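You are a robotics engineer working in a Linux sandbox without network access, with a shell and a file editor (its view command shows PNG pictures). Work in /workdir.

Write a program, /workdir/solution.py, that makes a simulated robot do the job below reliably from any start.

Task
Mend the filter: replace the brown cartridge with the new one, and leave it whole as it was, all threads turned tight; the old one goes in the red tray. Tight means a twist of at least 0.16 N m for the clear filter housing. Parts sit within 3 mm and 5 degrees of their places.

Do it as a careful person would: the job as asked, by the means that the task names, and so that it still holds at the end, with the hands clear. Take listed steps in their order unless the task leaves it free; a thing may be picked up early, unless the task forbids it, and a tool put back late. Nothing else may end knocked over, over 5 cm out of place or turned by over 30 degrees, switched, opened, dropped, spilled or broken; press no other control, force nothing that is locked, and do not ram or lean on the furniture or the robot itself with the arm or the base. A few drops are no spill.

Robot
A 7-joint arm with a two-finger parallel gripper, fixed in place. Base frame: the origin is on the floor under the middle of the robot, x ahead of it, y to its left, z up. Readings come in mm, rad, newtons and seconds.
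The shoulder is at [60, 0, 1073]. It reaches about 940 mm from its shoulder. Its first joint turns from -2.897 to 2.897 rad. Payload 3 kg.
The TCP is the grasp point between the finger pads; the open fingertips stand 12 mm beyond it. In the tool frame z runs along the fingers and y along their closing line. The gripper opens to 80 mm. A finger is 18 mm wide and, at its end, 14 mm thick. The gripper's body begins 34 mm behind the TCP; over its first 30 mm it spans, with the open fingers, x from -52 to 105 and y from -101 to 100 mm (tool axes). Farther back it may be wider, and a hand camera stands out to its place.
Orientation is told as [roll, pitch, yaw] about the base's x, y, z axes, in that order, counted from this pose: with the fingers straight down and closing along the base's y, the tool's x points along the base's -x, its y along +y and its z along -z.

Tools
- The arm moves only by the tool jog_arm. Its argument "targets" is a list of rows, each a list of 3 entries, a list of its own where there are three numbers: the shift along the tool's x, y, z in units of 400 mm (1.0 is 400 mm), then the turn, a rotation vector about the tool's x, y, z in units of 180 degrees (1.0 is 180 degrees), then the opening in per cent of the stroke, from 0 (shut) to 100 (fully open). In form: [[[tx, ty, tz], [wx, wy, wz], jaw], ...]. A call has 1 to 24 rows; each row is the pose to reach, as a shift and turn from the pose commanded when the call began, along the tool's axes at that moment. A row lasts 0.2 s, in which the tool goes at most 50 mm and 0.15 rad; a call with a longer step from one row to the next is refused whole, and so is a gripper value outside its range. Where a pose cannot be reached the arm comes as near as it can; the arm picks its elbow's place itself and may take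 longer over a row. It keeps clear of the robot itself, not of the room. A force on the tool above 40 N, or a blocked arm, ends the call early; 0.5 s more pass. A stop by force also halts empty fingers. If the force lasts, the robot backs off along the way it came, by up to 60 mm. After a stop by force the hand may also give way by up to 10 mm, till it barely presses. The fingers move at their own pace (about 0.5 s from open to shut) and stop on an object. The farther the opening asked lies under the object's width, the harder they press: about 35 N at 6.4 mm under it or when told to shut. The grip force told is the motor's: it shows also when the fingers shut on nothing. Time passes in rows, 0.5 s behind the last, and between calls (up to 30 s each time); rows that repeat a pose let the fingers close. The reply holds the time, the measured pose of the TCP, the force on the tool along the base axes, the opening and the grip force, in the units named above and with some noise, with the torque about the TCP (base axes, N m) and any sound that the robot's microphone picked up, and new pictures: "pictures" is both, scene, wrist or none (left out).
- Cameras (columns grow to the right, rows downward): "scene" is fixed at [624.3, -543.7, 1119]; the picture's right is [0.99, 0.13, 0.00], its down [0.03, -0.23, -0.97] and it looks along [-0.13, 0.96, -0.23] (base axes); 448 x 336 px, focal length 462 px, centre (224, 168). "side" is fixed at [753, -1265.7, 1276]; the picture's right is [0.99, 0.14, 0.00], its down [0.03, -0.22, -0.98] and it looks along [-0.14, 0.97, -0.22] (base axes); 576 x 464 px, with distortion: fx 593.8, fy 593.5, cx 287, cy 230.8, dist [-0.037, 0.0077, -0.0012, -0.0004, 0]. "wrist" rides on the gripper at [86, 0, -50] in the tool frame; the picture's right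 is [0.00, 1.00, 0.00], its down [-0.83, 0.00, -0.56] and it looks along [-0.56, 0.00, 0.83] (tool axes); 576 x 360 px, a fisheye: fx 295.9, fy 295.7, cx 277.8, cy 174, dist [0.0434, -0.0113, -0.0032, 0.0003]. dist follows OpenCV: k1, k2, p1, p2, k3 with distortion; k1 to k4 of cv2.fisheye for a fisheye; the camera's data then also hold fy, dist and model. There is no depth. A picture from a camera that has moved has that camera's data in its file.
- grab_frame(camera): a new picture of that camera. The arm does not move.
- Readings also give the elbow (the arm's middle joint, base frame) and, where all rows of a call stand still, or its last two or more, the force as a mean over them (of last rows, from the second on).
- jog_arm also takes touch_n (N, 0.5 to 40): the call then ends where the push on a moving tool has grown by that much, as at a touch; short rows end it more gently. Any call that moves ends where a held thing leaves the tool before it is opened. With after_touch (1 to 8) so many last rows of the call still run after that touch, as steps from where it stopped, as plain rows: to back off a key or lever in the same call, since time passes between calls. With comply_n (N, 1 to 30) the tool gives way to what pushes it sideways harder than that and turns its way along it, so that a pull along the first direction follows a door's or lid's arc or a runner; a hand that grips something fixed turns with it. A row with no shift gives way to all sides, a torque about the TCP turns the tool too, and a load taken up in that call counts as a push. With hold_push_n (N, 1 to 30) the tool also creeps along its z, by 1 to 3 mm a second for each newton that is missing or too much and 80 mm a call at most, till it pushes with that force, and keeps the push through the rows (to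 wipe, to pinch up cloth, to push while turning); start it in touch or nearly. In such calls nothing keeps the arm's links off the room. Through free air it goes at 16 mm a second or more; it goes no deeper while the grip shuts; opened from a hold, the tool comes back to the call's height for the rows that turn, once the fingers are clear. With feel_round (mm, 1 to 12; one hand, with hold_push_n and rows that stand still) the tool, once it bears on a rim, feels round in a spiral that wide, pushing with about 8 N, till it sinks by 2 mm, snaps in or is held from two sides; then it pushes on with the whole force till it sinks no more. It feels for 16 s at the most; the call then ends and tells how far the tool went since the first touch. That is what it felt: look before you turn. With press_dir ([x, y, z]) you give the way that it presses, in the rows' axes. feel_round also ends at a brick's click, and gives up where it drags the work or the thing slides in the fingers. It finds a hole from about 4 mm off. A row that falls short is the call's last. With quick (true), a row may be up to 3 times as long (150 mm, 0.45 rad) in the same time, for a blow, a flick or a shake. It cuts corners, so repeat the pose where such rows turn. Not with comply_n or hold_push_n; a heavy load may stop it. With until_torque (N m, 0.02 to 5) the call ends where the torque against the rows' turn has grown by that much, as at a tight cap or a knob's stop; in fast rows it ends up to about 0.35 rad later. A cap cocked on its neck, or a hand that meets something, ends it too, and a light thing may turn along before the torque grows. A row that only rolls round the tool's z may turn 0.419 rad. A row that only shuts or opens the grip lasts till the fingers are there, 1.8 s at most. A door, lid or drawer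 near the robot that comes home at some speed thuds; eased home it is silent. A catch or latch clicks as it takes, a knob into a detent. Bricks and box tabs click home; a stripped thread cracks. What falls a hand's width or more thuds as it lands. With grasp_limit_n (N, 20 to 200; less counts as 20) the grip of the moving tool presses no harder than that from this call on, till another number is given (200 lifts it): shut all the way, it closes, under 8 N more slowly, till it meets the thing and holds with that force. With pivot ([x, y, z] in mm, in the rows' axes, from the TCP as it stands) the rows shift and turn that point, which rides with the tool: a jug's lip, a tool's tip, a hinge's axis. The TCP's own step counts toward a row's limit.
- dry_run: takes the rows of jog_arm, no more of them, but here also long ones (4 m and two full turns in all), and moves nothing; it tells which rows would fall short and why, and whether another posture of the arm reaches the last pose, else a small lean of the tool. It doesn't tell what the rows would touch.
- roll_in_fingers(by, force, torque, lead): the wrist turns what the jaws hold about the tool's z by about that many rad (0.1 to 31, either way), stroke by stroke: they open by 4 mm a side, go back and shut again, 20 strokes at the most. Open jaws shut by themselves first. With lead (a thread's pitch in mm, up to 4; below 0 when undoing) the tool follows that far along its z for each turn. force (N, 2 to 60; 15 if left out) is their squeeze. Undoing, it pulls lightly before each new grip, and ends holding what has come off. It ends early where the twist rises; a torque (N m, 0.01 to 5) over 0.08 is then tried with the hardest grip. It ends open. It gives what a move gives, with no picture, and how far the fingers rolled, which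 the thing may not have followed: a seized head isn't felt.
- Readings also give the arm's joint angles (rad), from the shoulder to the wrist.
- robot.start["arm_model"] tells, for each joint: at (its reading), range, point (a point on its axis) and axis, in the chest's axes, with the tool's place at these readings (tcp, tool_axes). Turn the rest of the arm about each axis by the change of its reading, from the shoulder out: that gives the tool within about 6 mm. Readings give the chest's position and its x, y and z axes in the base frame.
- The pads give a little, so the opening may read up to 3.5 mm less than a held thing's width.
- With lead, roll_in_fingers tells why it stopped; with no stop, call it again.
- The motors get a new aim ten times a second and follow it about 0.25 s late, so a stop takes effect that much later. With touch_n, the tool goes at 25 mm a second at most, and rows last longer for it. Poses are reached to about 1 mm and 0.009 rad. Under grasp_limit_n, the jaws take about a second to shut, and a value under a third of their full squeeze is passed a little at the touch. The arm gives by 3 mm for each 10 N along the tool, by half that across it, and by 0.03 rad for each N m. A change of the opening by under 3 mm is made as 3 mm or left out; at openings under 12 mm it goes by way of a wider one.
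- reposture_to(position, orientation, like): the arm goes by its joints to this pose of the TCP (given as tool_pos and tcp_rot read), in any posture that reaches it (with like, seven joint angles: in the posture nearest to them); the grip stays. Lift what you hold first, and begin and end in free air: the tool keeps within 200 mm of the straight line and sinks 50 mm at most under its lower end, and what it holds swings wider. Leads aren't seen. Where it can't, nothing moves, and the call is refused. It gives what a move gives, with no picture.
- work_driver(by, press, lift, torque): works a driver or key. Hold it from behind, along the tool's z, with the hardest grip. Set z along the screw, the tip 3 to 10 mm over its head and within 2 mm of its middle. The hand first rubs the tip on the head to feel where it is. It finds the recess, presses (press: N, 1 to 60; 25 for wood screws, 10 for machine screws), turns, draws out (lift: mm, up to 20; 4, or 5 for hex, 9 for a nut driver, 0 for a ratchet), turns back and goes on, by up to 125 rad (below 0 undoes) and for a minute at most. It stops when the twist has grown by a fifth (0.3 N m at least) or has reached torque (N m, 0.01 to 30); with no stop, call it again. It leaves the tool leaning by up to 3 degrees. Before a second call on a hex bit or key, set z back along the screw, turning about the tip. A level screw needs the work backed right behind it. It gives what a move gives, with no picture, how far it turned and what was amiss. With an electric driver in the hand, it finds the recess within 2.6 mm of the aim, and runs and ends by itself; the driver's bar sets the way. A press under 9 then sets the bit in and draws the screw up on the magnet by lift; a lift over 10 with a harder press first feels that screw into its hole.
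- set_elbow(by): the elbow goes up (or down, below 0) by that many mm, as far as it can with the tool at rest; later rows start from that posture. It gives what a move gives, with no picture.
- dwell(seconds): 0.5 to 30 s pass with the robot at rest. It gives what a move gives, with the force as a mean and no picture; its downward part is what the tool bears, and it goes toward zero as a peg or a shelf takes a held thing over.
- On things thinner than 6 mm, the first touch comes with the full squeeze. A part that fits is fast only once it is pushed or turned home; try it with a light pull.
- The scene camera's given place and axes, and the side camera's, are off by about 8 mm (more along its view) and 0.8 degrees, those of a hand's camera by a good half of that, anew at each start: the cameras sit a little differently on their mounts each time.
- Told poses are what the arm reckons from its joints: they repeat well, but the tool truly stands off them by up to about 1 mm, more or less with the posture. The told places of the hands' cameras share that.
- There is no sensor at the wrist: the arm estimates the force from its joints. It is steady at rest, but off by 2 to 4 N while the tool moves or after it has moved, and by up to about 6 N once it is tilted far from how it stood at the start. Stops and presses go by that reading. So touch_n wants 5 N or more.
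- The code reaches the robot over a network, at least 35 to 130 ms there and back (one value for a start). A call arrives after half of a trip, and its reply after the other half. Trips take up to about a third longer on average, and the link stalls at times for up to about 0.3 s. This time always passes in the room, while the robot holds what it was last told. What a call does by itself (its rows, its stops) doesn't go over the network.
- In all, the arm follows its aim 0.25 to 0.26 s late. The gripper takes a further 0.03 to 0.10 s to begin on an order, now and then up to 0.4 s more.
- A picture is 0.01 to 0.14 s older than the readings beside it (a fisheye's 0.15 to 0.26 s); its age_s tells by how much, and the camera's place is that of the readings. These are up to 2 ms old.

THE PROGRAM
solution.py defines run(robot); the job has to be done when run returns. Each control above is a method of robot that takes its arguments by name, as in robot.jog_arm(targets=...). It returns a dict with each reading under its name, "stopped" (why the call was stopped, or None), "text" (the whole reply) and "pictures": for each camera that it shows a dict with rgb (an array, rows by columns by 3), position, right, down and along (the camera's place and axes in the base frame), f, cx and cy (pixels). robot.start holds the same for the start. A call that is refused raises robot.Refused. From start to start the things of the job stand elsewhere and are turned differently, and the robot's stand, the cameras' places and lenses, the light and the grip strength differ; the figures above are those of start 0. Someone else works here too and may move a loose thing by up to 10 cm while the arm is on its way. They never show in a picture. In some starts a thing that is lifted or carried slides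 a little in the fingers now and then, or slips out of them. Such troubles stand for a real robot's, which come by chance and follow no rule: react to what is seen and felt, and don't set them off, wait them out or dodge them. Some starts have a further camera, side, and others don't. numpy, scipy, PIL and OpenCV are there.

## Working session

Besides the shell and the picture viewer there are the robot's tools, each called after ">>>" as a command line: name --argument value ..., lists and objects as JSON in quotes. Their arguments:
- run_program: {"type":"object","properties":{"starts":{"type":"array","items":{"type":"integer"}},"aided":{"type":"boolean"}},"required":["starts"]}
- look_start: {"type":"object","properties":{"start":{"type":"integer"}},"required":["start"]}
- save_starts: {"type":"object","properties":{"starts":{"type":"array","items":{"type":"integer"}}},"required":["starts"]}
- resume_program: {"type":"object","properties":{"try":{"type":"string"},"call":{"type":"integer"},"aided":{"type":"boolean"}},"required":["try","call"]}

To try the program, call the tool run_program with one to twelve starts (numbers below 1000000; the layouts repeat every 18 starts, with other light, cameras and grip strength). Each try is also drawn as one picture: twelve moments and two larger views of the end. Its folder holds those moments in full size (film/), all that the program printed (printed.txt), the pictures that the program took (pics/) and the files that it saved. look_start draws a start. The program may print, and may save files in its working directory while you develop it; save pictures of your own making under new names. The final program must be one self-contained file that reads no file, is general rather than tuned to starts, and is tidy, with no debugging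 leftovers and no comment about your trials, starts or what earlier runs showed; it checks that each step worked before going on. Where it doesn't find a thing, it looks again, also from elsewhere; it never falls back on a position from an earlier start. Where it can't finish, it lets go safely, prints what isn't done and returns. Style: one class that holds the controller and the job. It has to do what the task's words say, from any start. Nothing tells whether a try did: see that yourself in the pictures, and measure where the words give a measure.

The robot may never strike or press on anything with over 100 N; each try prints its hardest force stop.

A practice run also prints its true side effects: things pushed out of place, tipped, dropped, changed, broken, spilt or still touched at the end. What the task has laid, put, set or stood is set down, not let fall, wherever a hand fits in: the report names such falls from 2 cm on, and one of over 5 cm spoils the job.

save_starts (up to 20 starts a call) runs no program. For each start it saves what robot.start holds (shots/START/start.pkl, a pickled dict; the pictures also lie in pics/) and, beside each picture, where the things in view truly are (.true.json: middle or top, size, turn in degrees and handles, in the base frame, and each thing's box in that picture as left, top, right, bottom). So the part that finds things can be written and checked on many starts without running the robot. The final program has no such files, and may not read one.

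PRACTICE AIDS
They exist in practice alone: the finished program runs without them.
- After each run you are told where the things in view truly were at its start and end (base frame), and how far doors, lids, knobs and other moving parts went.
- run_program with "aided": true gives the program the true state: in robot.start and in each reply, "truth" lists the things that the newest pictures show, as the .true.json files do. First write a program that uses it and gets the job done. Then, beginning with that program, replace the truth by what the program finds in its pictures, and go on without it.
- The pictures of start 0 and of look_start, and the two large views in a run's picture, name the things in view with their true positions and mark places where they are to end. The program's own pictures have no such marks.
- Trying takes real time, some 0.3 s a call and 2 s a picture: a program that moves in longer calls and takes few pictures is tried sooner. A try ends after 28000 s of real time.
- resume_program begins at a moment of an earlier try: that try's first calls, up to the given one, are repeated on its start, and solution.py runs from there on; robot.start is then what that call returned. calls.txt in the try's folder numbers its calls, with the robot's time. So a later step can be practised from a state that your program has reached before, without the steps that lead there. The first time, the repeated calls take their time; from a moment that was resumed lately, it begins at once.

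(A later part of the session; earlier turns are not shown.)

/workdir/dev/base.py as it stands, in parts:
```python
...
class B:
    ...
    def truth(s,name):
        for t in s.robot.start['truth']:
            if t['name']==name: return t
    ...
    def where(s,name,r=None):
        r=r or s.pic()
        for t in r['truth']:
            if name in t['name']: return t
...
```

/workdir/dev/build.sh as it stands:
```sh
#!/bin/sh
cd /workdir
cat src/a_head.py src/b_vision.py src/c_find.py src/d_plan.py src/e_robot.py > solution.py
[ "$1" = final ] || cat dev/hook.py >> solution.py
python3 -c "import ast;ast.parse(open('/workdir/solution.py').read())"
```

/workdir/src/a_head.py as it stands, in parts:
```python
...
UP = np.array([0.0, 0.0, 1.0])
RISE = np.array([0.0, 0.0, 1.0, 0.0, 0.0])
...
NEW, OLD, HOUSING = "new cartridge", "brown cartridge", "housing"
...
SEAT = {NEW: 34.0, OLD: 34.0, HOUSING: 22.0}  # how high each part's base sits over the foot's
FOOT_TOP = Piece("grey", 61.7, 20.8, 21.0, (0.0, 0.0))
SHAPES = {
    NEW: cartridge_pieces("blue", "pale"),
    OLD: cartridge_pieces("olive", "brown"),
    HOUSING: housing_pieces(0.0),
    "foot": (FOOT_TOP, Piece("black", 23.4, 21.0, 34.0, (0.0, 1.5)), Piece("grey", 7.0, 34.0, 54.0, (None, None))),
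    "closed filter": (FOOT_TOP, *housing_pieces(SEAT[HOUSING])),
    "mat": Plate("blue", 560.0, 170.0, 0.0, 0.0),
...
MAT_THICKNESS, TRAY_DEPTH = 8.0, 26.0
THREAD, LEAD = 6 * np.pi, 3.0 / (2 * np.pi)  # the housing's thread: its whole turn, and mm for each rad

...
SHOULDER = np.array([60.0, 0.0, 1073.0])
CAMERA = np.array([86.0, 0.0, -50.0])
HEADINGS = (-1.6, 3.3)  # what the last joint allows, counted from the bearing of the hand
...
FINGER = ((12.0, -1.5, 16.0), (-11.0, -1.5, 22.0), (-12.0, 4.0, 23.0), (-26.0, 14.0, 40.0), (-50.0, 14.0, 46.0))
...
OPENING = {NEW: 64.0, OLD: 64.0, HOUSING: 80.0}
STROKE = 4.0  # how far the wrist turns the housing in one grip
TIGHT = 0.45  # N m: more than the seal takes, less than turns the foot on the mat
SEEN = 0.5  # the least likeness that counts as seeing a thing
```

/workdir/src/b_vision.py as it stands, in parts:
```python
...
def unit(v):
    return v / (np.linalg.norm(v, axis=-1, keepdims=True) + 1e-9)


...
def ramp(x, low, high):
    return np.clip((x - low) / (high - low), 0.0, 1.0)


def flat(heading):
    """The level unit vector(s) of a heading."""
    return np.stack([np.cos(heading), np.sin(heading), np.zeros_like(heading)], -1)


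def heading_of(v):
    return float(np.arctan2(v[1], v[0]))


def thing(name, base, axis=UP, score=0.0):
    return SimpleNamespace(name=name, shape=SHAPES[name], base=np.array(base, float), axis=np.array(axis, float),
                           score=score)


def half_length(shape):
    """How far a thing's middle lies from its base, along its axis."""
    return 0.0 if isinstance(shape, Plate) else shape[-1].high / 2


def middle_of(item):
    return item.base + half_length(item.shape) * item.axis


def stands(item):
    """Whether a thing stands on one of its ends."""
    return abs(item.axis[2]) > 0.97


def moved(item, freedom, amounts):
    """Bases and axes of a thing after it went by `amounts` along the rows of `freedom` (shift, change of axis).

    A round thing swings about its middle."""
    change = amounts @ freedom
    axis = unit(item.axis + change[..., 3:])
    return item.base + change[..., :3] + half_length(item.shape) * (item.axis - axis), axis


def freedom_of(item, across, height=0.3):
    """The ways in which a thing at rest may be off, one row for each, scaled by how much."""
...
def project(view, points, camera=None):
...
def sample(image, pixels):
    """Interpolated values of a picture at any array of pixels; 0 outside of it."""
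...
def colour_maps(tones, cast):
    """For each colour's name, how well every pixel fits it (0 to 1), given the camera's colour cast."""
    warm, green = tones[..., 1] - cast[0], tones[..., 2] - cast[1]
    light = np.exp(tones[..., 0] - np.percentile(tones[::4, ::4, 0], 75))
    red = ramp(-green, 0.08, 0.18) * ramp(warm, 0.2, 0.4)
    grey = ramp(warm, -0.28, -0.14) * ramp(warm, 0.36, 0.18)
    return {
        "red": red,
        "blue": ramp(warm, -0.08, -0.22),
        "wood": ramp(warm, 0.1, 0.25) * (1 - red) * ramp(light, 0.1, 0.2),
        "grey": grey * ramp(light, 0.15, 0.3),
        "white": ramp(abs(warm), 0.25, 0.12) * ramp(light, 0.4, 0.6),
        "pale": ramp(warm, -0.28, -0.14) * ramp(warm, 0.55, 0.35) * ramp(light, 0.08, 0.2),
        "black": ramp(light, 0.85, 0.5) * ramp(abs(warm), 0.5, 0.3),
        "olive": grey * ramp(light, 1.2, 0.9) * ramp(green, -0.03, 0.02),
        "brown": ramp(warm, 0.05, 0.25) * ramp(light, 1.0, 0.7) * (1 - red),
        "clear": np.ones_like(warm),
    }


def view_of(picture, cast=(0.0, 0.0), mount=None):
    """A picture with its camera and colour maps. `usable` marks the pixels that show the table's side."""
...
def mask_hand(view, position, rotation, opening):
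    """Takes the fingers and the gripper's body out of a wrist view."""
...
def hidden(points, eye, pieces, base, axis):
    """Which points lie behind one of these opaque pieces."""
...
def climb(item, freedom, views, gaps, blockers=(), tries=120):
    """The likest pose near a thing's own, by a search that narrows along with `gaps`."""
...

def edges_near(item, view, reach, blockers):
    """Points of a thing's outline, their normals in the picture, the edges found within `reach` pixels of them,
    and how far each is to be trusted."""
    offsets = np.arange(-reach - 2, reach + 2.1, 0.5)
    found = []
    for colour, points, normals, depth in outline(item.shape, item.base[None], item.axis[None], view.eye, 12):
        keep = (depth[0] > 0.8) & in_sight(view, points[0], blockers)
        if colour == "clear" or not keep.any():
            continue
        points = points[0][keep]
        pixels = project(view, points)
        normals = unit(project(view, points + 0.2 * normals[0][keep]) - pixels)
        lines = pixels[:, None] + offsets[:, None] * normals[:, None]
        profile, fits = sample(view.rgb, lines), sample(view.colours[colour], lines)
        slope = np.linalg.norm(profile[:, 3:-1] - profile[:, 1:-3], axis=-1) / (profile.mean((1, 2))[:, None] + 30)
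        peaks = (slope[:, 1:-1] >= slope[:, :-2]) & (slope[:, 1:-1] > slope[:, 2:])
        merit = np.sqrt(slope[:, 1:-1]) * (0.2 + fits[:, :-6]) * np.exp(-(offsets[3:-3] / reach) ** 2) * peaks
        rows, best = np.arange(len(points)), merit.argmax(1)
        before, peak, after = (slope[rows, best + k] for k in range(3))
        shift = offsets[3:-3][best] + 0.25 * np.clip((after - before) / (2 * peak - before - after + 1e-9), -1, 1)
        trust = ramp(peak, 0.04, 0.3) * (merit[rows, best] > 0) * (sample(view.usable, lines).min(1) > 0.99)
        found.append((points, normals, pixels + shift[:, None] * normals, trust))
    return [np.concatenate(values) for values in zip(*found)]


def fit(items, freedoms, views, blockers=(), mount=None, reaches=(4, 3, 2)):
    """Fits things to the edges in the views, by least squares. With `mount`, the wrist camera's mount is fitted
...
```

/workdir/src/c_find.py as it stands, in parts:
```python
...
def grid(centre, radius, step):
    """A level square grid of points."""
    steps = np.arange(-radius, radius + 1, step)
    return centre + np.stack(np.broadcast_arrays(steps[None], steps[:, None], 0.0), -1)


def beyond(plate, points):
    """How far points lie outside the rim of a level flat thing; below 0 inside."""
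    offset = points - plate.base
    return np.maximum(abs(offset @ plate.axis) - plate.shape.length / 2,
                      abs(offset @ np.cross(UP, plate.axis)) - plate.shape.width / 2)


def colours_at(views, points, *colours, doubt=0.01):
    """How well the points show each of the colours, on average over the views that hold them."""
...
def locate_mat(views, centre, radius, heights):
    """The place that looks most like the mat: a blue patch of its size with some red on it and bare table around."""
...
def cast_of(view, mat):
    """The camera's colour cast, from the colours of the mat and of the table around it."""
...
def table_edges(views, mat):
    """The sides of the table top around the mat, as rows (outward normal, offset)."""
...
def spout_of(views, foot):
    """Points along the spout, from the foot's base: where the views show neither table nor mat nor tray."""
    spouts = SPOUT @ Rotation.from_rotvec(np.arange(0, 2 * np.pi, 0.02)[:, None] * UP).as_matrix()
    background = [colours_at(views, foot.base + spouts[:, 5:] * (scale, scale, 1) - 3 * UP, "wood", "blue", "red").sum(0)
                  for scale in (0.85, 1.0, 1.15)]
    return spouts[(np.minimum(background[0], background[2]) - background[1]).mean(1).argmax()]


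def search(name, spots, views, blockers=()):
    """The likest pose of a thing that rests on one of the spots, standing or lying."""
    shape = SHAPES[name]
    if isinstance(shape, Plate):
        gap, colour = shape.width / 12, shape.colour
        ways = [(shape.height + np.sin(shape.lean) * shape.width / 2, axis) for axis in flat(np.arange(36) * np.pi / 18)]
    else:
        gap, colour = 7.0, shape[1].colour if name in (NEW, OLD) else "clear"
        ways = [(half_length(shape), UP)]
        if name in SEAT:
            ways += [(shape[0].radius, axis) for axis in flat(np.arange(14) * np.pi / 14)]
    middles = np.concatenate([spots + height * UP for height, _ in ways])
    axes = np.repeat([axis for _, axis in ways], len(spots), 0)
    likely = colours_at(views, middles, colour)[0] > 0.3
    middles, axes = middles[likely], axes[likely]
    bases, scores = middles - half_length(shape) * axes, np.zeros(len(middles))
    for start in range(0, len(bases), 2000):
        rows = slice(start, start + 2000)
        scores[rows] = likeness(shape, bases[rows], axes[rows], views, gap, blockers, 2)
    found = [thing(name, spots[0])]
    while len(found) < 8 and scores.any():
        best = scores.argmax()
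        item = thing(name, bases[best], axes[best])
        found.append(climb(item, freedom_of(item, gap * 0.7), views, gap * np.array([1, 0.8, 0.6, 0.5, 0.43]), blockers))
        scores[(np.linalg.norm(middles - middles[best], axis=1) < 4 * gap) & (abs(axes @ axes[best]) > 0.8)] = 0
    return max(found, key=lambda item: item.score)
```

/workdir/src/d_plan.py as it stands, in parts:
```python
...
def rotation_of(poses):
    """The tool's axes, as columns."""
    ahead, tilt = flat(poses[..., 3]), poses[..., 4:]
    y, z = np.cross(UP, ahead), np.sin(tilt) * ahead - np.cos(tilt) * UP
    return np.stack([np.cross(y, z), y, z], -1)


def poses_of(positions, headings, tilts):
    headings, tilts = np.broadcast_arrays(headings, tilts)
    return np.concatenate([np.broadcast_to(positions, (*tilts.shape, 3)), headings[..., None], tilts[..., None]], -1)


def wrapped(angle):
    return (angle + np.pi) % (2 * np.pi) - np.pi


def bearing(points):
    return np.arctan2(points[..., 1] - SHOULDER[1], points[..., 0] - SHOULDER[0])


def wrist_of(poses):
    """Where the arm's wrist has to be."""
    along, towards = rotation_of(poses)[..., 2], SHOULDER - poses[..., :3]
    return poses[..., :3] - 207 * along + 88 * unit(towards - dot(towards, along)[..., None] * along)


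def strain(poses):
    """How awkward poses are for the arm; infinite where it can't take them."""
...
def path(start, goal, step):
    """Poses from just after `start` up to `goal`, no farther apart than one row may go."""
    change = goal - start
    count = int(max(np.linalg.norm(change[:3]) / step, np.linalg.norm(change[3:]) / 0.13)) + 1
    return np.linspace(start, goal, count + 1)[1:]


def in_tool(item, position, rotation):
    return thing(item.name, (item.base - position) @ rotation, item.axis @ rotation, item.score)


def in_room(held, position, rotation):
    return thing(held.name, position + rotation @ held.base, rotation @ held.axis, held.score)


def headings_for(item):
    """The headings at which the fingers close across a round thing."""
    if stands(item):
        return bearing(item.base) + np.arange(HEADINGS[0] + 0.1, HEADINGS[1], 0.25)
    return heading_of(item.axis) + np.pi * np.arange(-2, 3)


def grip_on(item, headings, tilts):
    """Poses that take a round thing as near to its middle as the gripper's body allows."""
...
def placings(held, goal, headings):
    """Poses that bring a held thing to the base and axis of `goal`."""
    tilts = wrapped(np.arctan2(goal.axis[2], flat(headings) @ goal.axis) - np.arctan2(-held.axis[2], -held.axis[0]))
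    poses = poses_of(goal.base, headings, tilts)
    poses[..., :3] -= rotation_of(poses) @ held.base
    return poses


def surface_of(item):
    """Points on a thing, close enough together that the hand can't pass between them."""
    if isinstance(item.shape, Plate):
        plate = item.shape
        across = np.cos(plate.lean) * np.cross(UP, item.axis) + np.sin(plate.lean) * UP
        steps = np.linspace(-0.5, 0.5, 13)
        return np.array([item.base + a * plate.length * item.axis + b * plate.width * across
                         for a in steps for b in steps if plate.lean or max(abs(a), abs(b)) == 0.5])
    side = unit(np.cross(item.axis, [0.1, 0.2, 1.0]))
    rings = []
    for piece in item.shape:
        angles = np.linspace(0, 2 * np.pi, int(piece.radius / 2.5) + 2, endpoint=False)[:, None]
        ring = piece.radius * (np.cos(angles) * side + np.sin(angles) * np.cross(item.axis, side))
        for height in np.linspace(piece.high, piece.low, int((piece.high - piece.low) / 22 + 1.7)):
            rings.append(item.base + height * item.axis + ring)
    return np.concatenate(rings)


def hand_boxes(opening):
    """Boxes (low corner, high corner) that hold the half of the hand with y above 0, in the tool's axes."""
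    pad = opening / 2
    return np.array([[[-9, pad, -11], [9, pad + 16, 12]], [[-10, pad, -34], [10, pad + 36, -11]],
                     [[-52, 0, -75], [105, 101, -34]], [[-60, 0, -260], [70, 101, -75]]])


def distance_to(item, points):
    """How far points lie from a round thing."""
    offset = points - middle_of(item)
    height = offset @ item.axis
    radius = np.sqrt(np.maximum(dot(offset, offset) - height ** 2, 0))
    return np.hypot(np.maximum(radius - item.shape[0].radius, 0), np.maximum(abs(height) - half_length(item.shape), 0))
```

View /workdir/dev/m.png

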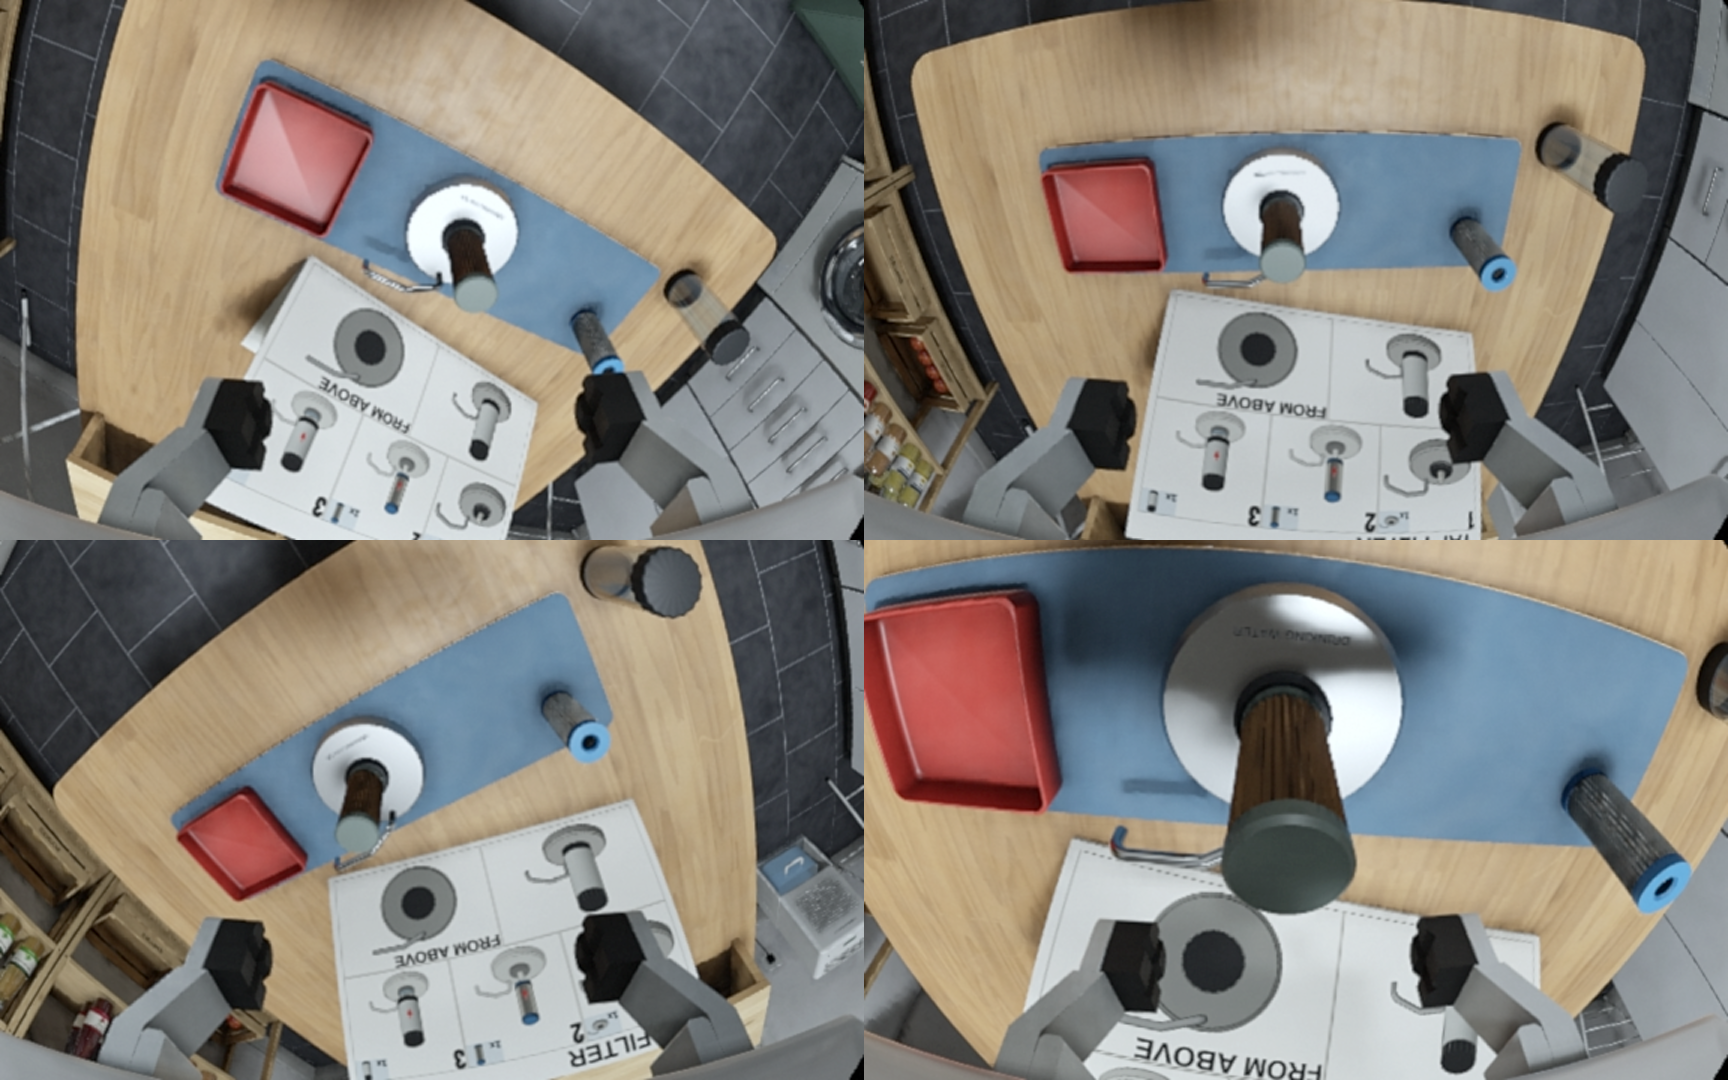

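```bash
cd /workdir && cp -r src src_v1 && python3 - <<'E'
import re
def sub(f,a,b,n=1):
    s=open(f).read(); assert s.count(a)>=1,(f,a); open(f,'w').write(s.replace(a,b) if n==0 else s.replace(a,b,n))
A='src/a_head.py'
sub(A,'''    "closed filter": (FOOT_TOP''','''    "foot's top": (FOOT_TOP,),
    "closed filter": (FOOT_TOP''')
sub(A,'''SEEN = 0.5  # the least likeness that counts as seeing a thing
''','''SEEN, SEEN_AGAIN = 0.52, 0.4  # the least likeness that counts as seeing a thing: anywhere, and where it is expected
''')
B='src/b_vision.py'
sub(B,'''    grey = ramp(warm, -0.28, -0.14) * ramp(warm, 0.36, 0.18)
''','''    grey = ramp(warm, -0.28, -0.14) * ramp(warm, 0.36, 0.18)
    dull = ramp(abs(warm) * light, 0.3, 0.17) * ramp(green, -0.4, -0.25)
''')
sub(B,'''        "black": ramp(light, 0.85, 0.5) * ramp(abs(warm), 0.5, 0.3),
        "olive": grey * ramp(light, 1.2, 0.9) * ramp(green, -0.03, 0.02),
        "brown": ramp(warm, 0.05, 0.25) * ramp(light, 1.0, 0.7) * (1 - red),
''','''        "black": dull * ramp(light, 0.85, 0.5),
        "olive": dull * ramp(light, 1.5, 1.1) * ramp(warm, -0.28, -0.14),
        "brown": ramp(warm, 0.05, 0.25) * ramp(light, 0.9, 0.6) * ramp(green, -0.4, -0.25),
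''')
sub(B,'''def edges_near(''','''def track(item, freedom, views, blockers=()):
    """The likest pose near a thing's own; looks three times as far if there is no good match close by."""
    near = climb(item, freedom, views, (5, 4, 3, 2.5), blockers)
    if near.score > 0.7:
        return near
    far = climb(item, 3 * freedom, views, (9, 7, 6, 5, 4, 3, 2.5), blockers, 300)
    return far if far.score > near.score + 0.1 else near


def edges_near(''')
C='src/c_find.py'
sub(C,'''    likely = colours_at(views, middles, colour)[0] > 0.3
''','''    likely = colours_at(views, middles, colour)[0] > 0.3
    for blocker in blockers:
        likely &= distance_to(blocker, middles) > 10
''')
s=open(C).read()+'''

def shows_opening(item, face, view):
    """Whether the end face of a round thing, with its middle at `face`, is the open one."""
    ring = ring_about(item.axis, 16)
    if item.name == HOUSING:
        return colours_at([view], face + 9 * ring, "wood", "blue", "red").sum(0).mean() > 0.4
    middle, around = (sample(view.tones[..., 0], project(view, face + radius * ring)) for radius in (4, 15))
    return np.percentile(middle, 25) < np.median(around) - 0.35
'''
open(C,'w').write(s)
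D='src/d_plan.py'
s=open(D).read()
i=s.index('def distance_to'); dist=s[i:]; s=s[:i].rstrip()+'\n'
a=s.index('    side = unit(np.cross(item.axis, [0.1'); b=s.index('def hand_boxes')
s=s[:a]+'''    return np.concatenate([item.base + height * item.axis + piece.radius * ring_about(item.axis, piece.radius // 2.5 + 2)
                           for piece in item.shape
                           for height in np.linspace(piece.high, piece.low, int((piece.high - piece.low) / 22 + 1.7))])


'''+s[b:]
open(D,'w').write(s)
sub(B,'''def moved(item''',dist.rstrip()+'''


def ring_about(axis, count):
    """Unit vectors, evenly spread, at right angles to an axis."""
    side, angles = unit(np.cross(axis, [0.1, 0.2, 1.0])), np.arange(count)[:, None] * 2 * np.pi / count
    return np.cos(angles) * side + np.sin(angles) * np.cross(axis, side)


def moved(item''')
E
cat > src/e_robot.py <<'E'


# ---------------------------------------------------------------- the robot and its job

class Setback(Exception):
    """A step did not work out. The job goes on from whatever a new look shows."""


class FilterMender:
    def __init__(self, robot):
        self.robot, self.reading = robot, robot.start
        self.aim = self.measured()  # the best guess at the commanded position and rotation
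        self.opening = 80.0
        self.cast, self.mount = (0.0, 0.0), np.zeros(6)
        self.things, self.edges, self.spout = {}, None, None
        self.held = None  # in the tool's axes
        self.ends_unknown = set()
        self.engaged = THREAD  # how far the housing is screwed on
        self.calibrated = self.unsure = self.tight = False
        self.setbacks = 0  # since the last part was handled as meant
        self.chance = np.random.default_rng(0)

    # ------------------------------------------------------------ moving

    def measured(self):
        rotation = Rotation.from_euler("xyz", self.reading["tcp_rot"]).as_matrix() @ np.diag([-1.0, 1.0, -1.0])
        return np.array(self.reading["tool_pos"], float), rotation

    def pose(self):
        position, rotation = self.aim
        rough = bearing(position) - self.reading["joint angles"][6]
        heading = rough + wrapped(heading_of(rotation[:, 1]) - np.pi / 2 - rough)
        return np.array([*position, heading, np.arctan2(rotation[:, 2] @ flat(heading), -rotation[2, 2])])

    def jog(self, shifts, turns, **options):
        """Runs rows given in mm and rad along the tool's axes. Returns whether the robot stopped them."""
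        rows = [[(shift / 400).tolist(), (turn / np.pi).tolist(), self.opening / 0.8] for shift, turn in zip(shifts, turns)]
        self.reading = self.robot.jog_arm(targets=rows, **options)
        stopped = self.reading["stopped"]
        (position, rotation), (aimed_position, aimed_rotation) = self.measured(), self.aim
        lag = aimed_position + aimed_rotation @ shifts[-1] - position
        twist = (Rotation.from_matrix(rotation.T @ aimed_rotation) * Rotation.from_rotvec(turns[-1])).as_rotvec()
        self.aim = position, rotation
        if self.held and self.reading["grip_width"] < 2 * self.held.shape[0].radius - 10:
            name, self.held = self.held.name, None
            self.things.pop(name)
            raise Setback(f"the {name} slipped out of the fingers")
        if stopped and not options:
            raise Setback(stopped)
        if stopped or "hold_push_n" in options:
            return True
        if np.linalg.norm(lag) > 12 or np.linalg.norm(twist) > 0.1:
            raise Setback("the arm fell short of a pose")
        self.aim = (position + 0.6 * np.clip(lag, -1, 1),
                    rotation @ Rotation.from_rotvec(0.6 * np.clip(twist, -0.008, 0.008)).as_matrix())
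        return False

    def stay(self, rows, **options):
        self.jog(np.zeros((rows, 3)), np.zeros((rows, 3)), **options)

    def set_opening(self, opening):
        self.opening = opening
        self.stay(3)

    def move(self, *goals, step=45.0, **options):
        """Goes straight from goal to goal. Returns whether a touch ended it."""
        poses, start = [], self.pose()
        for goal in goals:
            if abs(goal - start).max() > 1e-6:
                poses += [*path(start, goal, step), goal]
            start = goal
        for first in range(0, len(poses), 22):
            rows, (position, rotation) = np.array(poses[first:first + 22]), self.aim
            turns = Rotation.from_matrix(rotation.T @ rotation_of(rows)).as_rotvec()
            if self.jog((rows[:, :3] - position) @ rotation, turns, **options):
                return True
        return False

    def travel(self, goal):
        """Goes up, across and down to a pose; with a load, no higher than the things on the way call for."""
        start = self.pose()
        way = np.vstack([start, path(start, goal, 12)])
        way[:, 2] = min(start[2], goal[2]) if self.held else max(min(start[2], goal[2]), self.level() + 195)
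        for _ in range(40):
            low = self.clearance(way, self.opening, self.held) < 15
            if not low.any():
                break
            way[low, 2] += 8
        way[[0, -1], 2] = np.maximum(way[[0, -1], 2], [start[2], goal[2]])
        heights = np.minimum(np.maximum.accumulate(way[:, 2]), np.maximum.accumulate(way[::-1, 2])[::-1])
        corners = [(0, heights[0])]
        for i in np.flatnonzero(np.diff(heights)):
            at = i + (heights[i + 1] < heights[i])
            corners += [(at, heights[i]), (at, heights[i + 1])]
        corners.append((-1, heights[-1]))
        self.move(*[way[i] + (height - way[i, 2]) * RISE for i, height in corners], goal)

    def turn(self, angle, step, **options):
        """Rolls the hand along the housing's thread, tightening above 0. Returns how far it got."""
        before = self.pose()[3]
        angles = np.append(np.linspace(0, angle, int(abs(angle) / step) + 2)[1:], angle)[:, None]
        self.jog(LEAD * angles * UP, angles * UP, **options)
        turned = before - self.pose()[3]
        self.engaged += turned
        return turned

    # ------------------------------------------------------------ the room

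    def level(self):
        return self.things["mat"].base[2]

    def ground(self, points):
        """The height of what a thing would rest on."""
        heights = self.level() - MAT_THICKNESS * (beyond(self.things["mat"], points) > 0)
        if "tray" in self.things:
            tray = self.things["tray"]
            heights = np.where(beyond(tray, points) < 0, tray.base[2] - TRAY_DEPTH, heights)
        if "foot" in self.things:
            foot = self.things["foot"].base
            on_foot = np.linalg.norm((points - foot)[..., :2], axis=-1) < FOOT_TOP.radius
            heights = np.where(on_foot, foot[2] + FOOT_TOP.high, heights)
        return heights

    def margin(self, points):
        """How far points lie inside the table's edge."""
        return -(points[..., :2] @ self.edges[:, :2].T + self.edges[:, 2]).max(-1)

    def spots(self, centre, radius, step):
        points = grid(centre, radius, step).reshape(-1, 3)
        points[:, 2] = self.ground(points)
        return points[self.margin(points) > 0]

    def others(self, name):
        """The things that stand about, besides the one named and the one held."""
        skipped = (name, "mat", self.held and self.held.name)
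        return [item for item in self.things.values() if item.name not in skipped]

    def obstacles(self, name=None):
        points = [surface_of(item) for item in self.others(name)]
        if "foot" in self.things and self.spout is not None:
            points.append(self.things["foot"].base + self.spout + 3 * UP)
        return np.concatenate(points) if points else np.array([SHOULDER])

    def clearance(self, poses, opening, held=None, target=None):
        """For each pose, how far the hand and what it holds stay from the ground and from all things but `target`."""
        rotations = rotation_of(poses)
        local = (self.obstacles(target) - poses[:, None, :3]) @ rotations
        gaps = []
        if held:
            middles, slants = poses[:, 2] + rotations[:, 2] @ middle_of(held), abs(rotations[:, 2] @ held.axis)
            sag = half_length(held.shape) * slants + held.shape[0].radius * np.sqrt(np.maximum(1 - slants ** 2, 0))
            gaps += [distance_to(held, local).min(1), middles - sag - self.level()]
        local[..., 1] = abs(local[..., 1])
        for low, high in hand_boxes(opening):
            gaps.append(np.linalg.norm(np.maximum(np.maximum(low - local, local - high), 0), axis=-1).min(1))
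            corners = np.array([[x, y, high[2]] for x in (low[0], high[0]) for y in (-high[1], high[1])])
            corners = poses[:, None, :3] + corners @ rotations.transpose(0, 2, 1)
            gaps.append(2 * (corners[..., 2] - self.ground(corners)).min(1))
        return np.min(gaps, 0)

    def cost(self, poses, name):
        """How ill poses serve to take or leave the thing named; infinite where they won't do. After setbacks, chance
        has a say, so that the same try isn't made over and over."""
        costs = np.maximum(strain(poses), strain(poses + 80 * RISE))
        possible = np.isfinite(costs)
        if possible.any():
            gaps = self.clearance(poses[possible], OPENING[name], target=name)
            costs[possible] += np.where(gaps > 3, 2 * ramp(gaps, 28, 3), np.inf)
        return costs + max(self.setbacks - 1, 0) * self.chance.random(len(poses))

    def seat(self, name):
        """A part as it sits on the foot."""
        undone = (THREAD - np.clip(self.engaged, 0, THREAD)) * LEAD if name == HOUSING else 0.0
        return thing(name, self.things["foot"].base + (SEAT[name] + undone) * UP)

    def seated(self, name):
        if name not in self.things or "foot" not in self.things:
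            return False
        item = self.things[name]
        return item.axis[2] > 0.99 and np.linalg.norm(item.base - self.seat(name).base) < 6

    def binned(self):
        if OLD not in self.things or "tray" not in self.things:
            return False
        old, tray = self.things[OLD], self.things["tray"]
        ends = np.array([old.base, 2 * middle_of(old) - old.base])
        return beyond(tray, ends).max() < 0 and ends[:, 2].min() < tray.base[2] + 5

    # ------------------------------------------------------------ looking

    def view(self, picture):
        view = view_of(picture, self.cast, self.mount)
        mask_hand(view, *self.measured(), self.reading["grip_width"])
        return view

    def look(self):
        self.stay(1)
        return self.view(self.robot.grab_frame(camera="wrist")["pictures"]["wrist"])

    def viewpoint(self, target, distance, heading, lean):
        """The pose that comes nearest to seeing a point from `distance`, leaning from straight down towards `heading`."""
        twists = HEADINGS[0] + 0.1, HEADINGS[1] - 0.1
        twist = np.clip(wrapped(heading - bearing(target) - np.mean(twists)) + np.mean(twists), *twists)
        pose = poses_of(target, bearing(target) + twist, lean - 0.42)
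        pose[:3] -= distance * (np.sin(lean) * flat(pose[3]) - np.cos(lean) * UP) + rotation_of(pose) @ CAMERA
        for _ in range(60):
            if np.linalg.norm(wrist_of(pose) - SHOULDER) > 685:
                pose[:3] -= 15 * flat(bearing(pose))
            elif self.clearance(pose[None], self.opening)[0] < 30:
                pose[2] += 15
        pose[3] = bearing(pose) + np.clip(pose[3] - bearing(pose), *twists)
        return pose

    def look_from(self, pose):
        self.travel(pose)
        return self.look()

    def survey(self, shift=0.0, distance=480.0):
        """Three views of the table from high up, aimed `shift` along the mat from its middle."""
        mat = self.things["mat"]
        ahead = np.cross(UP, mat.axis)
        ahead *= np.sign(ahead @ (mat.base - SHOULDER))
        targets = {side: mat.base + (shift + 75 * side) * np.cross(UP, ahead) - 30 * ahead for side in (-1, 0, 1)}
        return [self.look_from(self.viewpoint(target, distance, heading_of(ahead) - side / 2, 0.35))
                for side, target in targets.items()]

    def blockers(self, name):
        """What may hide the thing named."""
        items = self.others(name) + ([in_room(self.held, *self.measured())] if self.held else [])
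        return [item for item in items if not isinstance(item.shape, Plate)]

    def note(self, item, views, least):
        """Notes the exact pose of a thing if its likeness is high enough. Returns whether it is."""
        if item.score > least:
            (self.things[item.name],), _ = fit([item], [freedom_of(item, 2.0, 0.02)], views, self.blockers(item.name))
        return item.score > least

    def confirm(self, name, views, least=SEEN_AGAIN):
        """Whether the views show a thing where it is expected."""
        item = self.things[name]
        return self.note(track(item, freedom_of(item, 2.5), views, self.blockers(name)), views, least)

    def locate(self, name, views):
        """Searches the whole table for a thing. Returns whether it is there."""
        blockers, step = self.blockers(name), 10 if name in SEAT else SHAPES[name].width / 13
        found = [search(name, self.spots(self.things["mat"].base, 620, step), views, blockers)]
        if name in SEAT and not (name == NEW and self.seated(OLD) or name == OLD and self.seated(NEW)):
            found.append(track(self.seat(name), freedom_of(self.seat(name), 1.0), views, blockers))
        seen = self.note(max(found, key=lambda item: item.score), views, SEEN)
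        if seen and name in (NEW, HOUSING) and not self.seated(name):
            self.ends_unknown.add(name)
        return seen

    def tell_ends(self, name):
        """Looks at one end of a thing, to learn which way round it is."""
        item, options = self.things[name], []
        for sign in (np.sign(item.axis[2]),) if stands(item) else (-1, 1):
            face = middle_of(item) + sign * half_length(item.shape) * item.axis
            heading = bearing(face) if stands(item) else heading_of(-sign * item.axis)
            for swing in (0.0, -0.5, 0.5):
                pose = self.viewpoint(face, 230, heading + swing, 0.6 if stands(item) else 0.9)
                eye = pose[:3] + rotation_of(pose) @ CAMERA
                hides = any(hidden(face[None], eye, other.shape, other.base, other.axis)[0] for other in self.blockers(name))
                options.append((strain(pose) + 5 * hides - 4 * sign * unit(eye - face) @ item.axis, sign, pose))
        _, sign, pose = min(options, key=lambda option: option[0])
        view = self.look_from(pose)
        if not self.confirm(name, [view]):
            raise Setback(f"the {name} is not where it was")
        item = self.things[name]
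        reach = half_length(item.shape) * item.axis
        if shows_opening(item, middle_of(item) + sign * reach, view) == (sign > 0):
            self.things[name] = thing(name, middle_of(item) + reach, -item.axis)
        self.ends_unknown.discard(name)

    def measure_held(self, view):
        """Measures how the held thing lies in the fingers."""
        position, rotation = self.measured()
        item, (x, y, z) = in_room(self.held, position, rotation), rotation.T
        lever = middle_of(item) - position
        freedom = np.array([[*(2.5 * x), 0, 0, 0], [*(0.5 * y), 0, 0, 0], [*(4 * z), 0, 0, 0],
                            0.04 * np.append(np.cross(y, lever), np.cross(y, item.axis)),
                            0.006 * np.append(np.cross(x, lever), np.cross(x, item.axis))])
        item = track(item, freedom, [view])
        if item.score > SEEN:
            (item,), _ = fit([item], [freedom], [view])
            self.held = in_tool(item, position, rotation)

    def follow_foot(self, views):
        """Finds the foot again, and takes the parts that sit on it along."""
        if self.confirm("foot", views, SEEN):
            return
        riders, old = [name for name in SEAT if self.seated(name)], self.things.pop("foot")
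        top = search("foot's top", self.spots(old.base, 200, 10), views)
        self.things["foot"] = thing("foot", top.base) if top.score > SEEN_AGAIN else old
        self.things.update({name: self.seat(name) for name in riders})
        self.confirm("foot", views)
        self.spout = spout_of(views, self.things["foot"])

    def find_missing(self, views):
        """Searches for the things whose places are not known, if need be from other sides as well."""
        for shift in (None, 220.0, -220.0):
            missing = [name for name in ("tray", HOUSING, NEW, OLD) if name not in self.things]
            if missing and shift:
                views = self.survey(shift, 420.0)
            for name in missing:
                self.locate(name, views)

    def review(self):
        """Looks over the whole table and finds every thing anew."""
        self.set_opening(min(self.reading["grip_width"] + 24, 80.0))
        self.move(self.pose() + max(self.level() + 215 - self.pose()[2], 0) * RISE)
        self.opening = 80.0
        views = self.survey(30.0 * (self.setbacks % 3))
        self.follow_foot(views)
        for name in ("tray", HOUSING, NEW, OLD):
            covered = name in (NEW, OLD) and self.seated(name) and self.seated(HOUSING)
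            if name in self.things and not covered and not self.confirm(name, views, SEEN):
                del self.things[name]
        self.find_missing(views)
        self.unsure = False

    def first_views(self):
        """The pictures of the start or, if they have led nowhere, a look around."""
        if not self.setbacks:
            return [self.view(picture) if name == "wrist" else view_of(picture)
                    for name, picture in self.robot.start["pictures"].items()]
        views, self.opening = [], 80.0
        self.move(self.pose() + (SHOULDER[2] + 80 - self.pose()[2]) * RISE)
        for heading in np.linspace(-1.2, 1.2, 5) + self.chance.uniform(-0.3, 0.3):
            self.move(poses_of(SHOULDER + 430 * flat(heading) + 80 * UP, heading, 0.3))
            views.append(self.look())
        return views

    def get_bearings(self):
        """Finds the mat and the things, and measures the table's height and the wrist camera's mount."""
        self.things = {"mat": locate_mat(self.first_views(), SHOULDER, 1100, np.arange(500, 1000, 25))}
        if not self.things["mat"].score:
            raise Setback("the mat is not to be seen")
        views = self.survey()
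        mat = locate_mat(views, self.things["mat"].base, 600, self.level() + np.arange(-140, 141, 14))
        self.cast = cast_of(views[1], mat)
        for view in views:
            view.colours = colour_maps(view.tones, self.cast)
        self.things["mat"] = mat = climb(mat, freedom_of(mat, 12, 10), views, (16, 12, 8, 6, 5))
        self.edges = table_edges(views, mat)
        self.locate("leaflet", views)
        closed = search("closed filter", self.spots(mat.base, 400, 10), views)
        if closed.score < SEEN:
            raise Setback("the filter is not to be seen")

        self.note_filter(closed)
        above = poses_of(closed.base + 225 * UP, bearing(closed.base), 0.0)
        views += [self.look_from(above + (0, 0, 0, twist, 0)) for twist in (-1.4, 2.8, 0.7)]
        closed = climb(closed, freedom_of(closed, 4, 5), views[3:], (10, 8, 6))
        (closed,), self.mount = fit([closed], [freedom_of(closed, 8, 10)], views, mount=self.mount,
                                    reaches=(14, 12, 10, 8, 6, 4))
        mat.base[2] = closed.base[2] = self.feel_top(closed) - closed.shape[-1].high
        (closed, mat), self.mount = fit([closed, mat], [freedom_of(closed, 4, 0.01), freedom_of(mat, 8, 0.01)], views,
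                                        mount=self.mount, reaches=(10, 8, 6, 4, 3, 2))
        self.things = {"mat": mat}
        self.note_filter(closed)
        self.spout = spout_of(views, self.things["foot"])
        self.locate("leaflet", views[:3])
        self.calibrated, self.unsure, self.setbacks = True, False, 0
        self.find_missing(views[:3])

    def note_filter(self, closed):
        self.things["foot"] = thing("foot", closed.base)
        self.things.update({name: self.seat(name) for name in (OLD, HOUSING)})

    def feel_top(self, item):
        """The height of a thing's top, by a light touch with the fingertips."""
        above = poses_of(item.base + (item.shape[-1].high + FINGER[0][0] + 25) * UP, self.pose()[3], 0.0)
        self.move(above)
        self.set_opening(20.0)
        if not self.move(above - 50 * RISE, step=2.5, touch_n=6):
            raise Setback("the housing's top is not where it was seen")
        height = self.measured()[0][2] - FINGER[0][0]
        self.move(above)
        self.set_opening(80.0)
        return height

    # ------------------------------------------------------------ taking and leaving

    def free_places(self, name, axes, count=25):
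        """The best places for a thing to rest with its axis along one of `axes`: near by, on even ground, well clear
        of the other things and of the table's edge. Each carries its drawback as `score`."""
        item, obstacles, places = self.things[name], self.obstacles(name), []
        half, radius = half_length(item.shape), item.shape[0].radius
        for spot in self.spots(self.things["mat"].base, 390, 26):
            for axis in axes:
                upright = abs(axis[2]) > 0.5
                place = thing(name, spot + (half if upright else radius) * UP - half * axis, axis)
                under = spot + ((radius if upright else half) + 4) * ring_about(UP, 8)
                room, margin = distance_to(place, obstacles).min(), self.margin(spot)
                if room > 25 and margin > 70 and spot[2] <= self.level() and np.all(self.ground(under) == spot[2]):
                    place.score = (np.linalg.norm((spot - item.base)[:2]) / 150 + 4 * ramp(room, 110, 25) ** 2
                                   + ramp(margin, 200, 70))
                    places.append(place)
        return sorted(places, key=lambda place: place.score)[:count]

    def best_placing(self, held, goals, heading):
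        """Cost, pose and goal of the best way to leave a held thing at one of the goals."""
        best = np.inf, None, None
        for goal in goals:
            if goal.score < best[0]:
                poses = placings(held, goal, headings_for(goal))
                costs = goal.score + self.cost(poses, held.name) + 0.1 * abs(poses[:, 3] - heading)
                if costs.min() < best[0]:
                    best = costs.min(), poses[costs.argmin()], goal
        return best

    def best_grip(self, name, goals):
        """The best pose to take a thing in, so that it can be left at one of the goals; None if there is none."""
        item = self.things[name]
        tilts = np.array([0, 0.15, 0.3, 0.45, 0.6, 0.7, 0.8])
        grips = grip_on(item, headings_for(item)[:, None], np.append(tilts, -tilts[1:])).reshape(-1, 5)
        costs, best, tried = self.cost(grips, name), (np.inf, None), set()
        for row in np.argsort(costs):
            held = in_tool(item, grips[row, :3], rotation_of(grips[row]))
            way = tuple(held.axis.round(1))
            if costs[row] < best[0] and way not in tried:
                tried.add(way)
                total = costs[row] + self.best_placing(held, goals, grips[row, 3])[0]
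                best = (total, grips[row]) if total < best[0] else best
        return best[1]

    def approach(self, name, heading, tilt):
        """Brings the open fingers around a thing, looking on the way that it is still there."""
        self.opening = OPENING[name]
        item = self.things[name]
        self.travel(grip_on(item, heading, tilt) + 55 * RISE)
        for _ in range(2):
            if not self.confirm(name, [self.look()]) or np.linalg.norm(self.things[name].base - item.base) > 12:
                raise Setback(f"the {name} is not where it was")
            grip = grip_on(self.things[name], heading, tilt)
            if self.pose()[2] > grip[2] + 10:
                self.move(grip + 40 * RISE)
            if self.move(grip, step=5, touch_n=9) and self.pose()[2] > grip[2] + 5:
                raise Setback(f"the hand met something on its way to the {name}")

    def close_on(self, name):
        self.set_opening(0.0)
        if abs(self.reading["grip_width"] - 2 * SHAPES[name][0].radius + 1) > 5:
            raise Setback(f"the fingers missed the {name}")
        self.held = in_tool(self.things[name], *self.measured())

    def let_go(self):
        self.things[self.held.name] = in_room(self.held, *self.measured())
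        opening, self.held = OPENING[self.held.name], None
        self.set_opening(opening)

    def lower(self, goal):
        """Lowers the held thing till it bears on something. Returns how far above its goal it then is."""
        pose = self.pose()
        pose[2] -= in_room(self.held, *self.measured()).base[2] - goal.base[2]
        touched = self.pose()[2] > pose[2] + 10 and self.move(pose + 8 * RISE, step=4, touch_n=7)
        if not (touched or self.move(pose - 10 * RISE, step=1.5, touch_n=6)):
            raise Setback(f"nothing bears the {goal.name} where it should rest")
        return self.measured()[0][2] - pose[2]

    def carry(self, goals, support=None):
        """Brings the held thing to the best of the goals, sets it down there and checks how it stands. `support`
        names the thing that the goals lie on, if that is loose."""
        name = self.held.name
        _, pose, goal = self.best_placing(self.held, goals, self.pose()[3])
        if pose is None:
            raise Setback(f"there is no way to set the {name} down")
        hover = (18 + PASSES_OVER.get((name, support), 0.0)) * RISE
        view = self.look_from(pose + hover)
        self.measure_held(view)
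        if support:
            before = self.things[support].base
            if not self.confirm(support, [view]):
                raise Setback(f"the {support} is not where it was")
            goal = thing(name, goal.base + self.things[support].base - before, goal.axis)
        self.move(placings(self.held, goal, pose[3]) + hover)
        height = self.lower(goal)
        if support == "foot" and height > 4:
            self.stay(2, hold_push_n=8, feel_round=5, press_dir=(-self.aim[1][2]).tolist())
            height = self.lower(goal)
        if height > (4 if support == "foot" else 12):
            raise Setback(f"the {name} does not go down into its place")
        self.let_go()
        self.things[name] = thing(name, goal.base, goal.axis)
        self.move(self.pose() + 55 * RISE, step=25)
        if not self.confirm(name, [self.look()]):
            raise Setback(f"the {name} did not stay as it was set down")

    def bring(self, name, goals, support=None):
        """Takes a thing to one of the goals. Returns False if no single grip can do that."""
        grip = self.best_grip(name, goals)
        if grip is None:
            return False
        self.approach(name, *grip[3:])
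        self.close_on(name)
        self.carry(goals, support)
        self.setbacks = 0
        return True

    def stand_up(self, name):
        """Stands a thing on its open end; where one grip can't, lays it down first so that the next can."""
        if self.bring(name, self.free_places(name, [UP])):
            return
        places = self.free_places(name, flat(bearing(self.things[name].base) + np.pi + np.array([-0.8, 0, 0.8])), 150)
        for place in places:
            headings = headings_for(place)
            place.score += self.cost(grip_on(place, headings, -0.7 * flat(headings) @ place.axis), name).min()
        if not self.bring(name, sorted(places, key=lambda place: place.score)[:25]):
            raise Setback(f"the {name} lies where the hand can't take it")

    def free_hand(self, nearby=True):
        """Sets the held thing down: at a free place nearby, or else right where it is."""
        name = self.held.name
        self.things[name] = in_room(self.held, *self.measured())
        if nearby and not (name == HOUSING and self.seated(name)):
            self.carry(self.free_places(name, [UP, -UP, *flat(self.pose()[3] + np.array([0, np.pi]))], 100))
        else:
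            pose = self.pose()
            self.move(pose - (pose[2] - self.level()) * RISE, step=3, touch_n=6)
            self.let_go()

    # ------------------------------------------------------------ the thread

    def grip_cap(self, twist):
        """Grips the cap of the housing on the foot, with the wrist at `twist`."""
        self.things[HOUSING] = self.seat(HOUSING)
        grip = grip_on(self.things[HOUSING], bearing(self.things["foot"].base) + twist, 0.0)
        if np.linalg.norm(grip[:3] - self.pose()[:3]) > 6:
            self.approach(HOUSING, *grip[3:])
        else:
            angles = np.linspace(0, self.pose()[3] - grip[3], 12)[1:, None]
            self.jog(0 * angles * UP, angles * UP)
        self.move(grip)
        self.close_on(HOUSING)

    def take_housing_off(self):
        places = self.free_places(HOUSING, [UP])
        for _ in range(12):
            self.grip_cap(-1.0)
            if self.engaged > -0.5:
                self.turn(-min(STROKE, self.engaged + 1.0), 0.3)
            if self.engaged <= -0.5:
                grip = self.pose()
                if not self.move(grip + 8 * RISE, step=1, touch_n=7):
                    self.carry(places)
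                    self.setbacks = 0
                    return
                self.move(grip)
                self.engaged = STROKE - 1
            self.let_go()
        raise Setback("the housing does not come off")

    def screw_housing_on(self):
        """Turns the housing in long strokes, then in small steps till the twist is up; checks that it is down."""
        self.engaged, twist = max(self.engaged, 0.0), 0.0
        while twist < TIGHT and self.engaged < THREAD + 2 * np.pi:
            self.grip_cap(3.0)
            free_run = min(STROKE, THREAD - 0.8 - self.engaged)
            turned = self.turn(free_run, 0.2, until_torque=0.4) if free_run > 0.1 else 0.0
            for _ in range(int((STROKE - turned) / 0.03) if turned < STROKE - 0.1 else 0):
                self.turn(0.03, 0.04)
                twist = self.reading["ft_torque"][2]
                if twist >= TIGHT:
                    break
            self.let_go()
        self.move(self.pose() + 45 * RISE, step=25)
        closed = thing("closed filter", self.things["foot"].base)
        self.tight = twist >= TIGHT and self.feel_top(closed) < closed.base[2] + closed.shape[-1].high + 2
        if not self.tight:
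            self.engaged = min(self.engaged, THREAD)
            self.take_housing_off()
        self.unsure = True

    # ------------------------------------------------------------ the job

    def bin_old(self):
        tray, (half, radius) = self.things["tray"], (half_length(SHAPES[OLD]), SHAPES[OLD][0].radius)
        floor = tray.base - TRAY_DEPTH * UP
        goals = [thing(OLD, floor), thing(OLD, floor + 2 * half * UP, -UP)]
        goals += [thing(OLD, floor + radius * UP - half * axis, axis, 0.5)
                  for axis in flat(heading_of(tray.axis) + np.pi / 4 + np.arange(4) * np.pi / 2)]
        if not self.bring(OLD, goals, "tray"):
            self.stand_up(OLD)

    def fit_part(self, name):
        if self.things[name].axis[2] < 0.97 or not self.bring(name, [self.seat(name)], "foot"):
            self.stand_up(name)

    def next_step(self):
        """Does what comes next. Returns False when nothing more can be done."""
        found = set(self.things)
        if self.held:
            self.free_hand(self.setbacks < 3)
        elif not self.calibrated:
            self.get_bearings()
        elif self.unsure:
            self.review()
        elif self.ends_unknown & found:
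            self.tell_ends(min(self.ends_unknown & found))
        elif self.seated(OLD) and NEW in found and self.things[NEW].axis[2] < 0.97:
            self.stand_up(NEW)
        elif self.seated(HOUSING) and not self.seated(NEW):
            if not {NEW, "tray"} <= found:
                return False
            self.take_housing_off()
        elif {OLD, "tray"} <= found and not self.binned():
            self.bin_old()
        elif NEW in found and not self.seated(NEW) and not self.seated(OLD):
            self.fit_part(NEW)
        elif HOUSING in found and self.seated(NEW) and not self.seated(HOUSING):
            self.fit_part(HOUSING)
        elif self.seated(HOUSING) and not self.tight:
            self.screw_housing_on()
        else:
            return False
        return True

    def withdraw(self):
        """Lets go safely and takes the hand clear of the things."""
        try:
            if self.held:
                self.free_hand(nearby=False)
            self.set_opening(80.0)
            self.move(self.pose() + max(SHOULDER[2] - self.pose()[2], 0) * RISE)
        except (Setback, self.robot.Refused) as setback:
            print(f"The hand could not be taken clear: {setback}.")

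    def mend(self):
        for _ in range(80):
            try:
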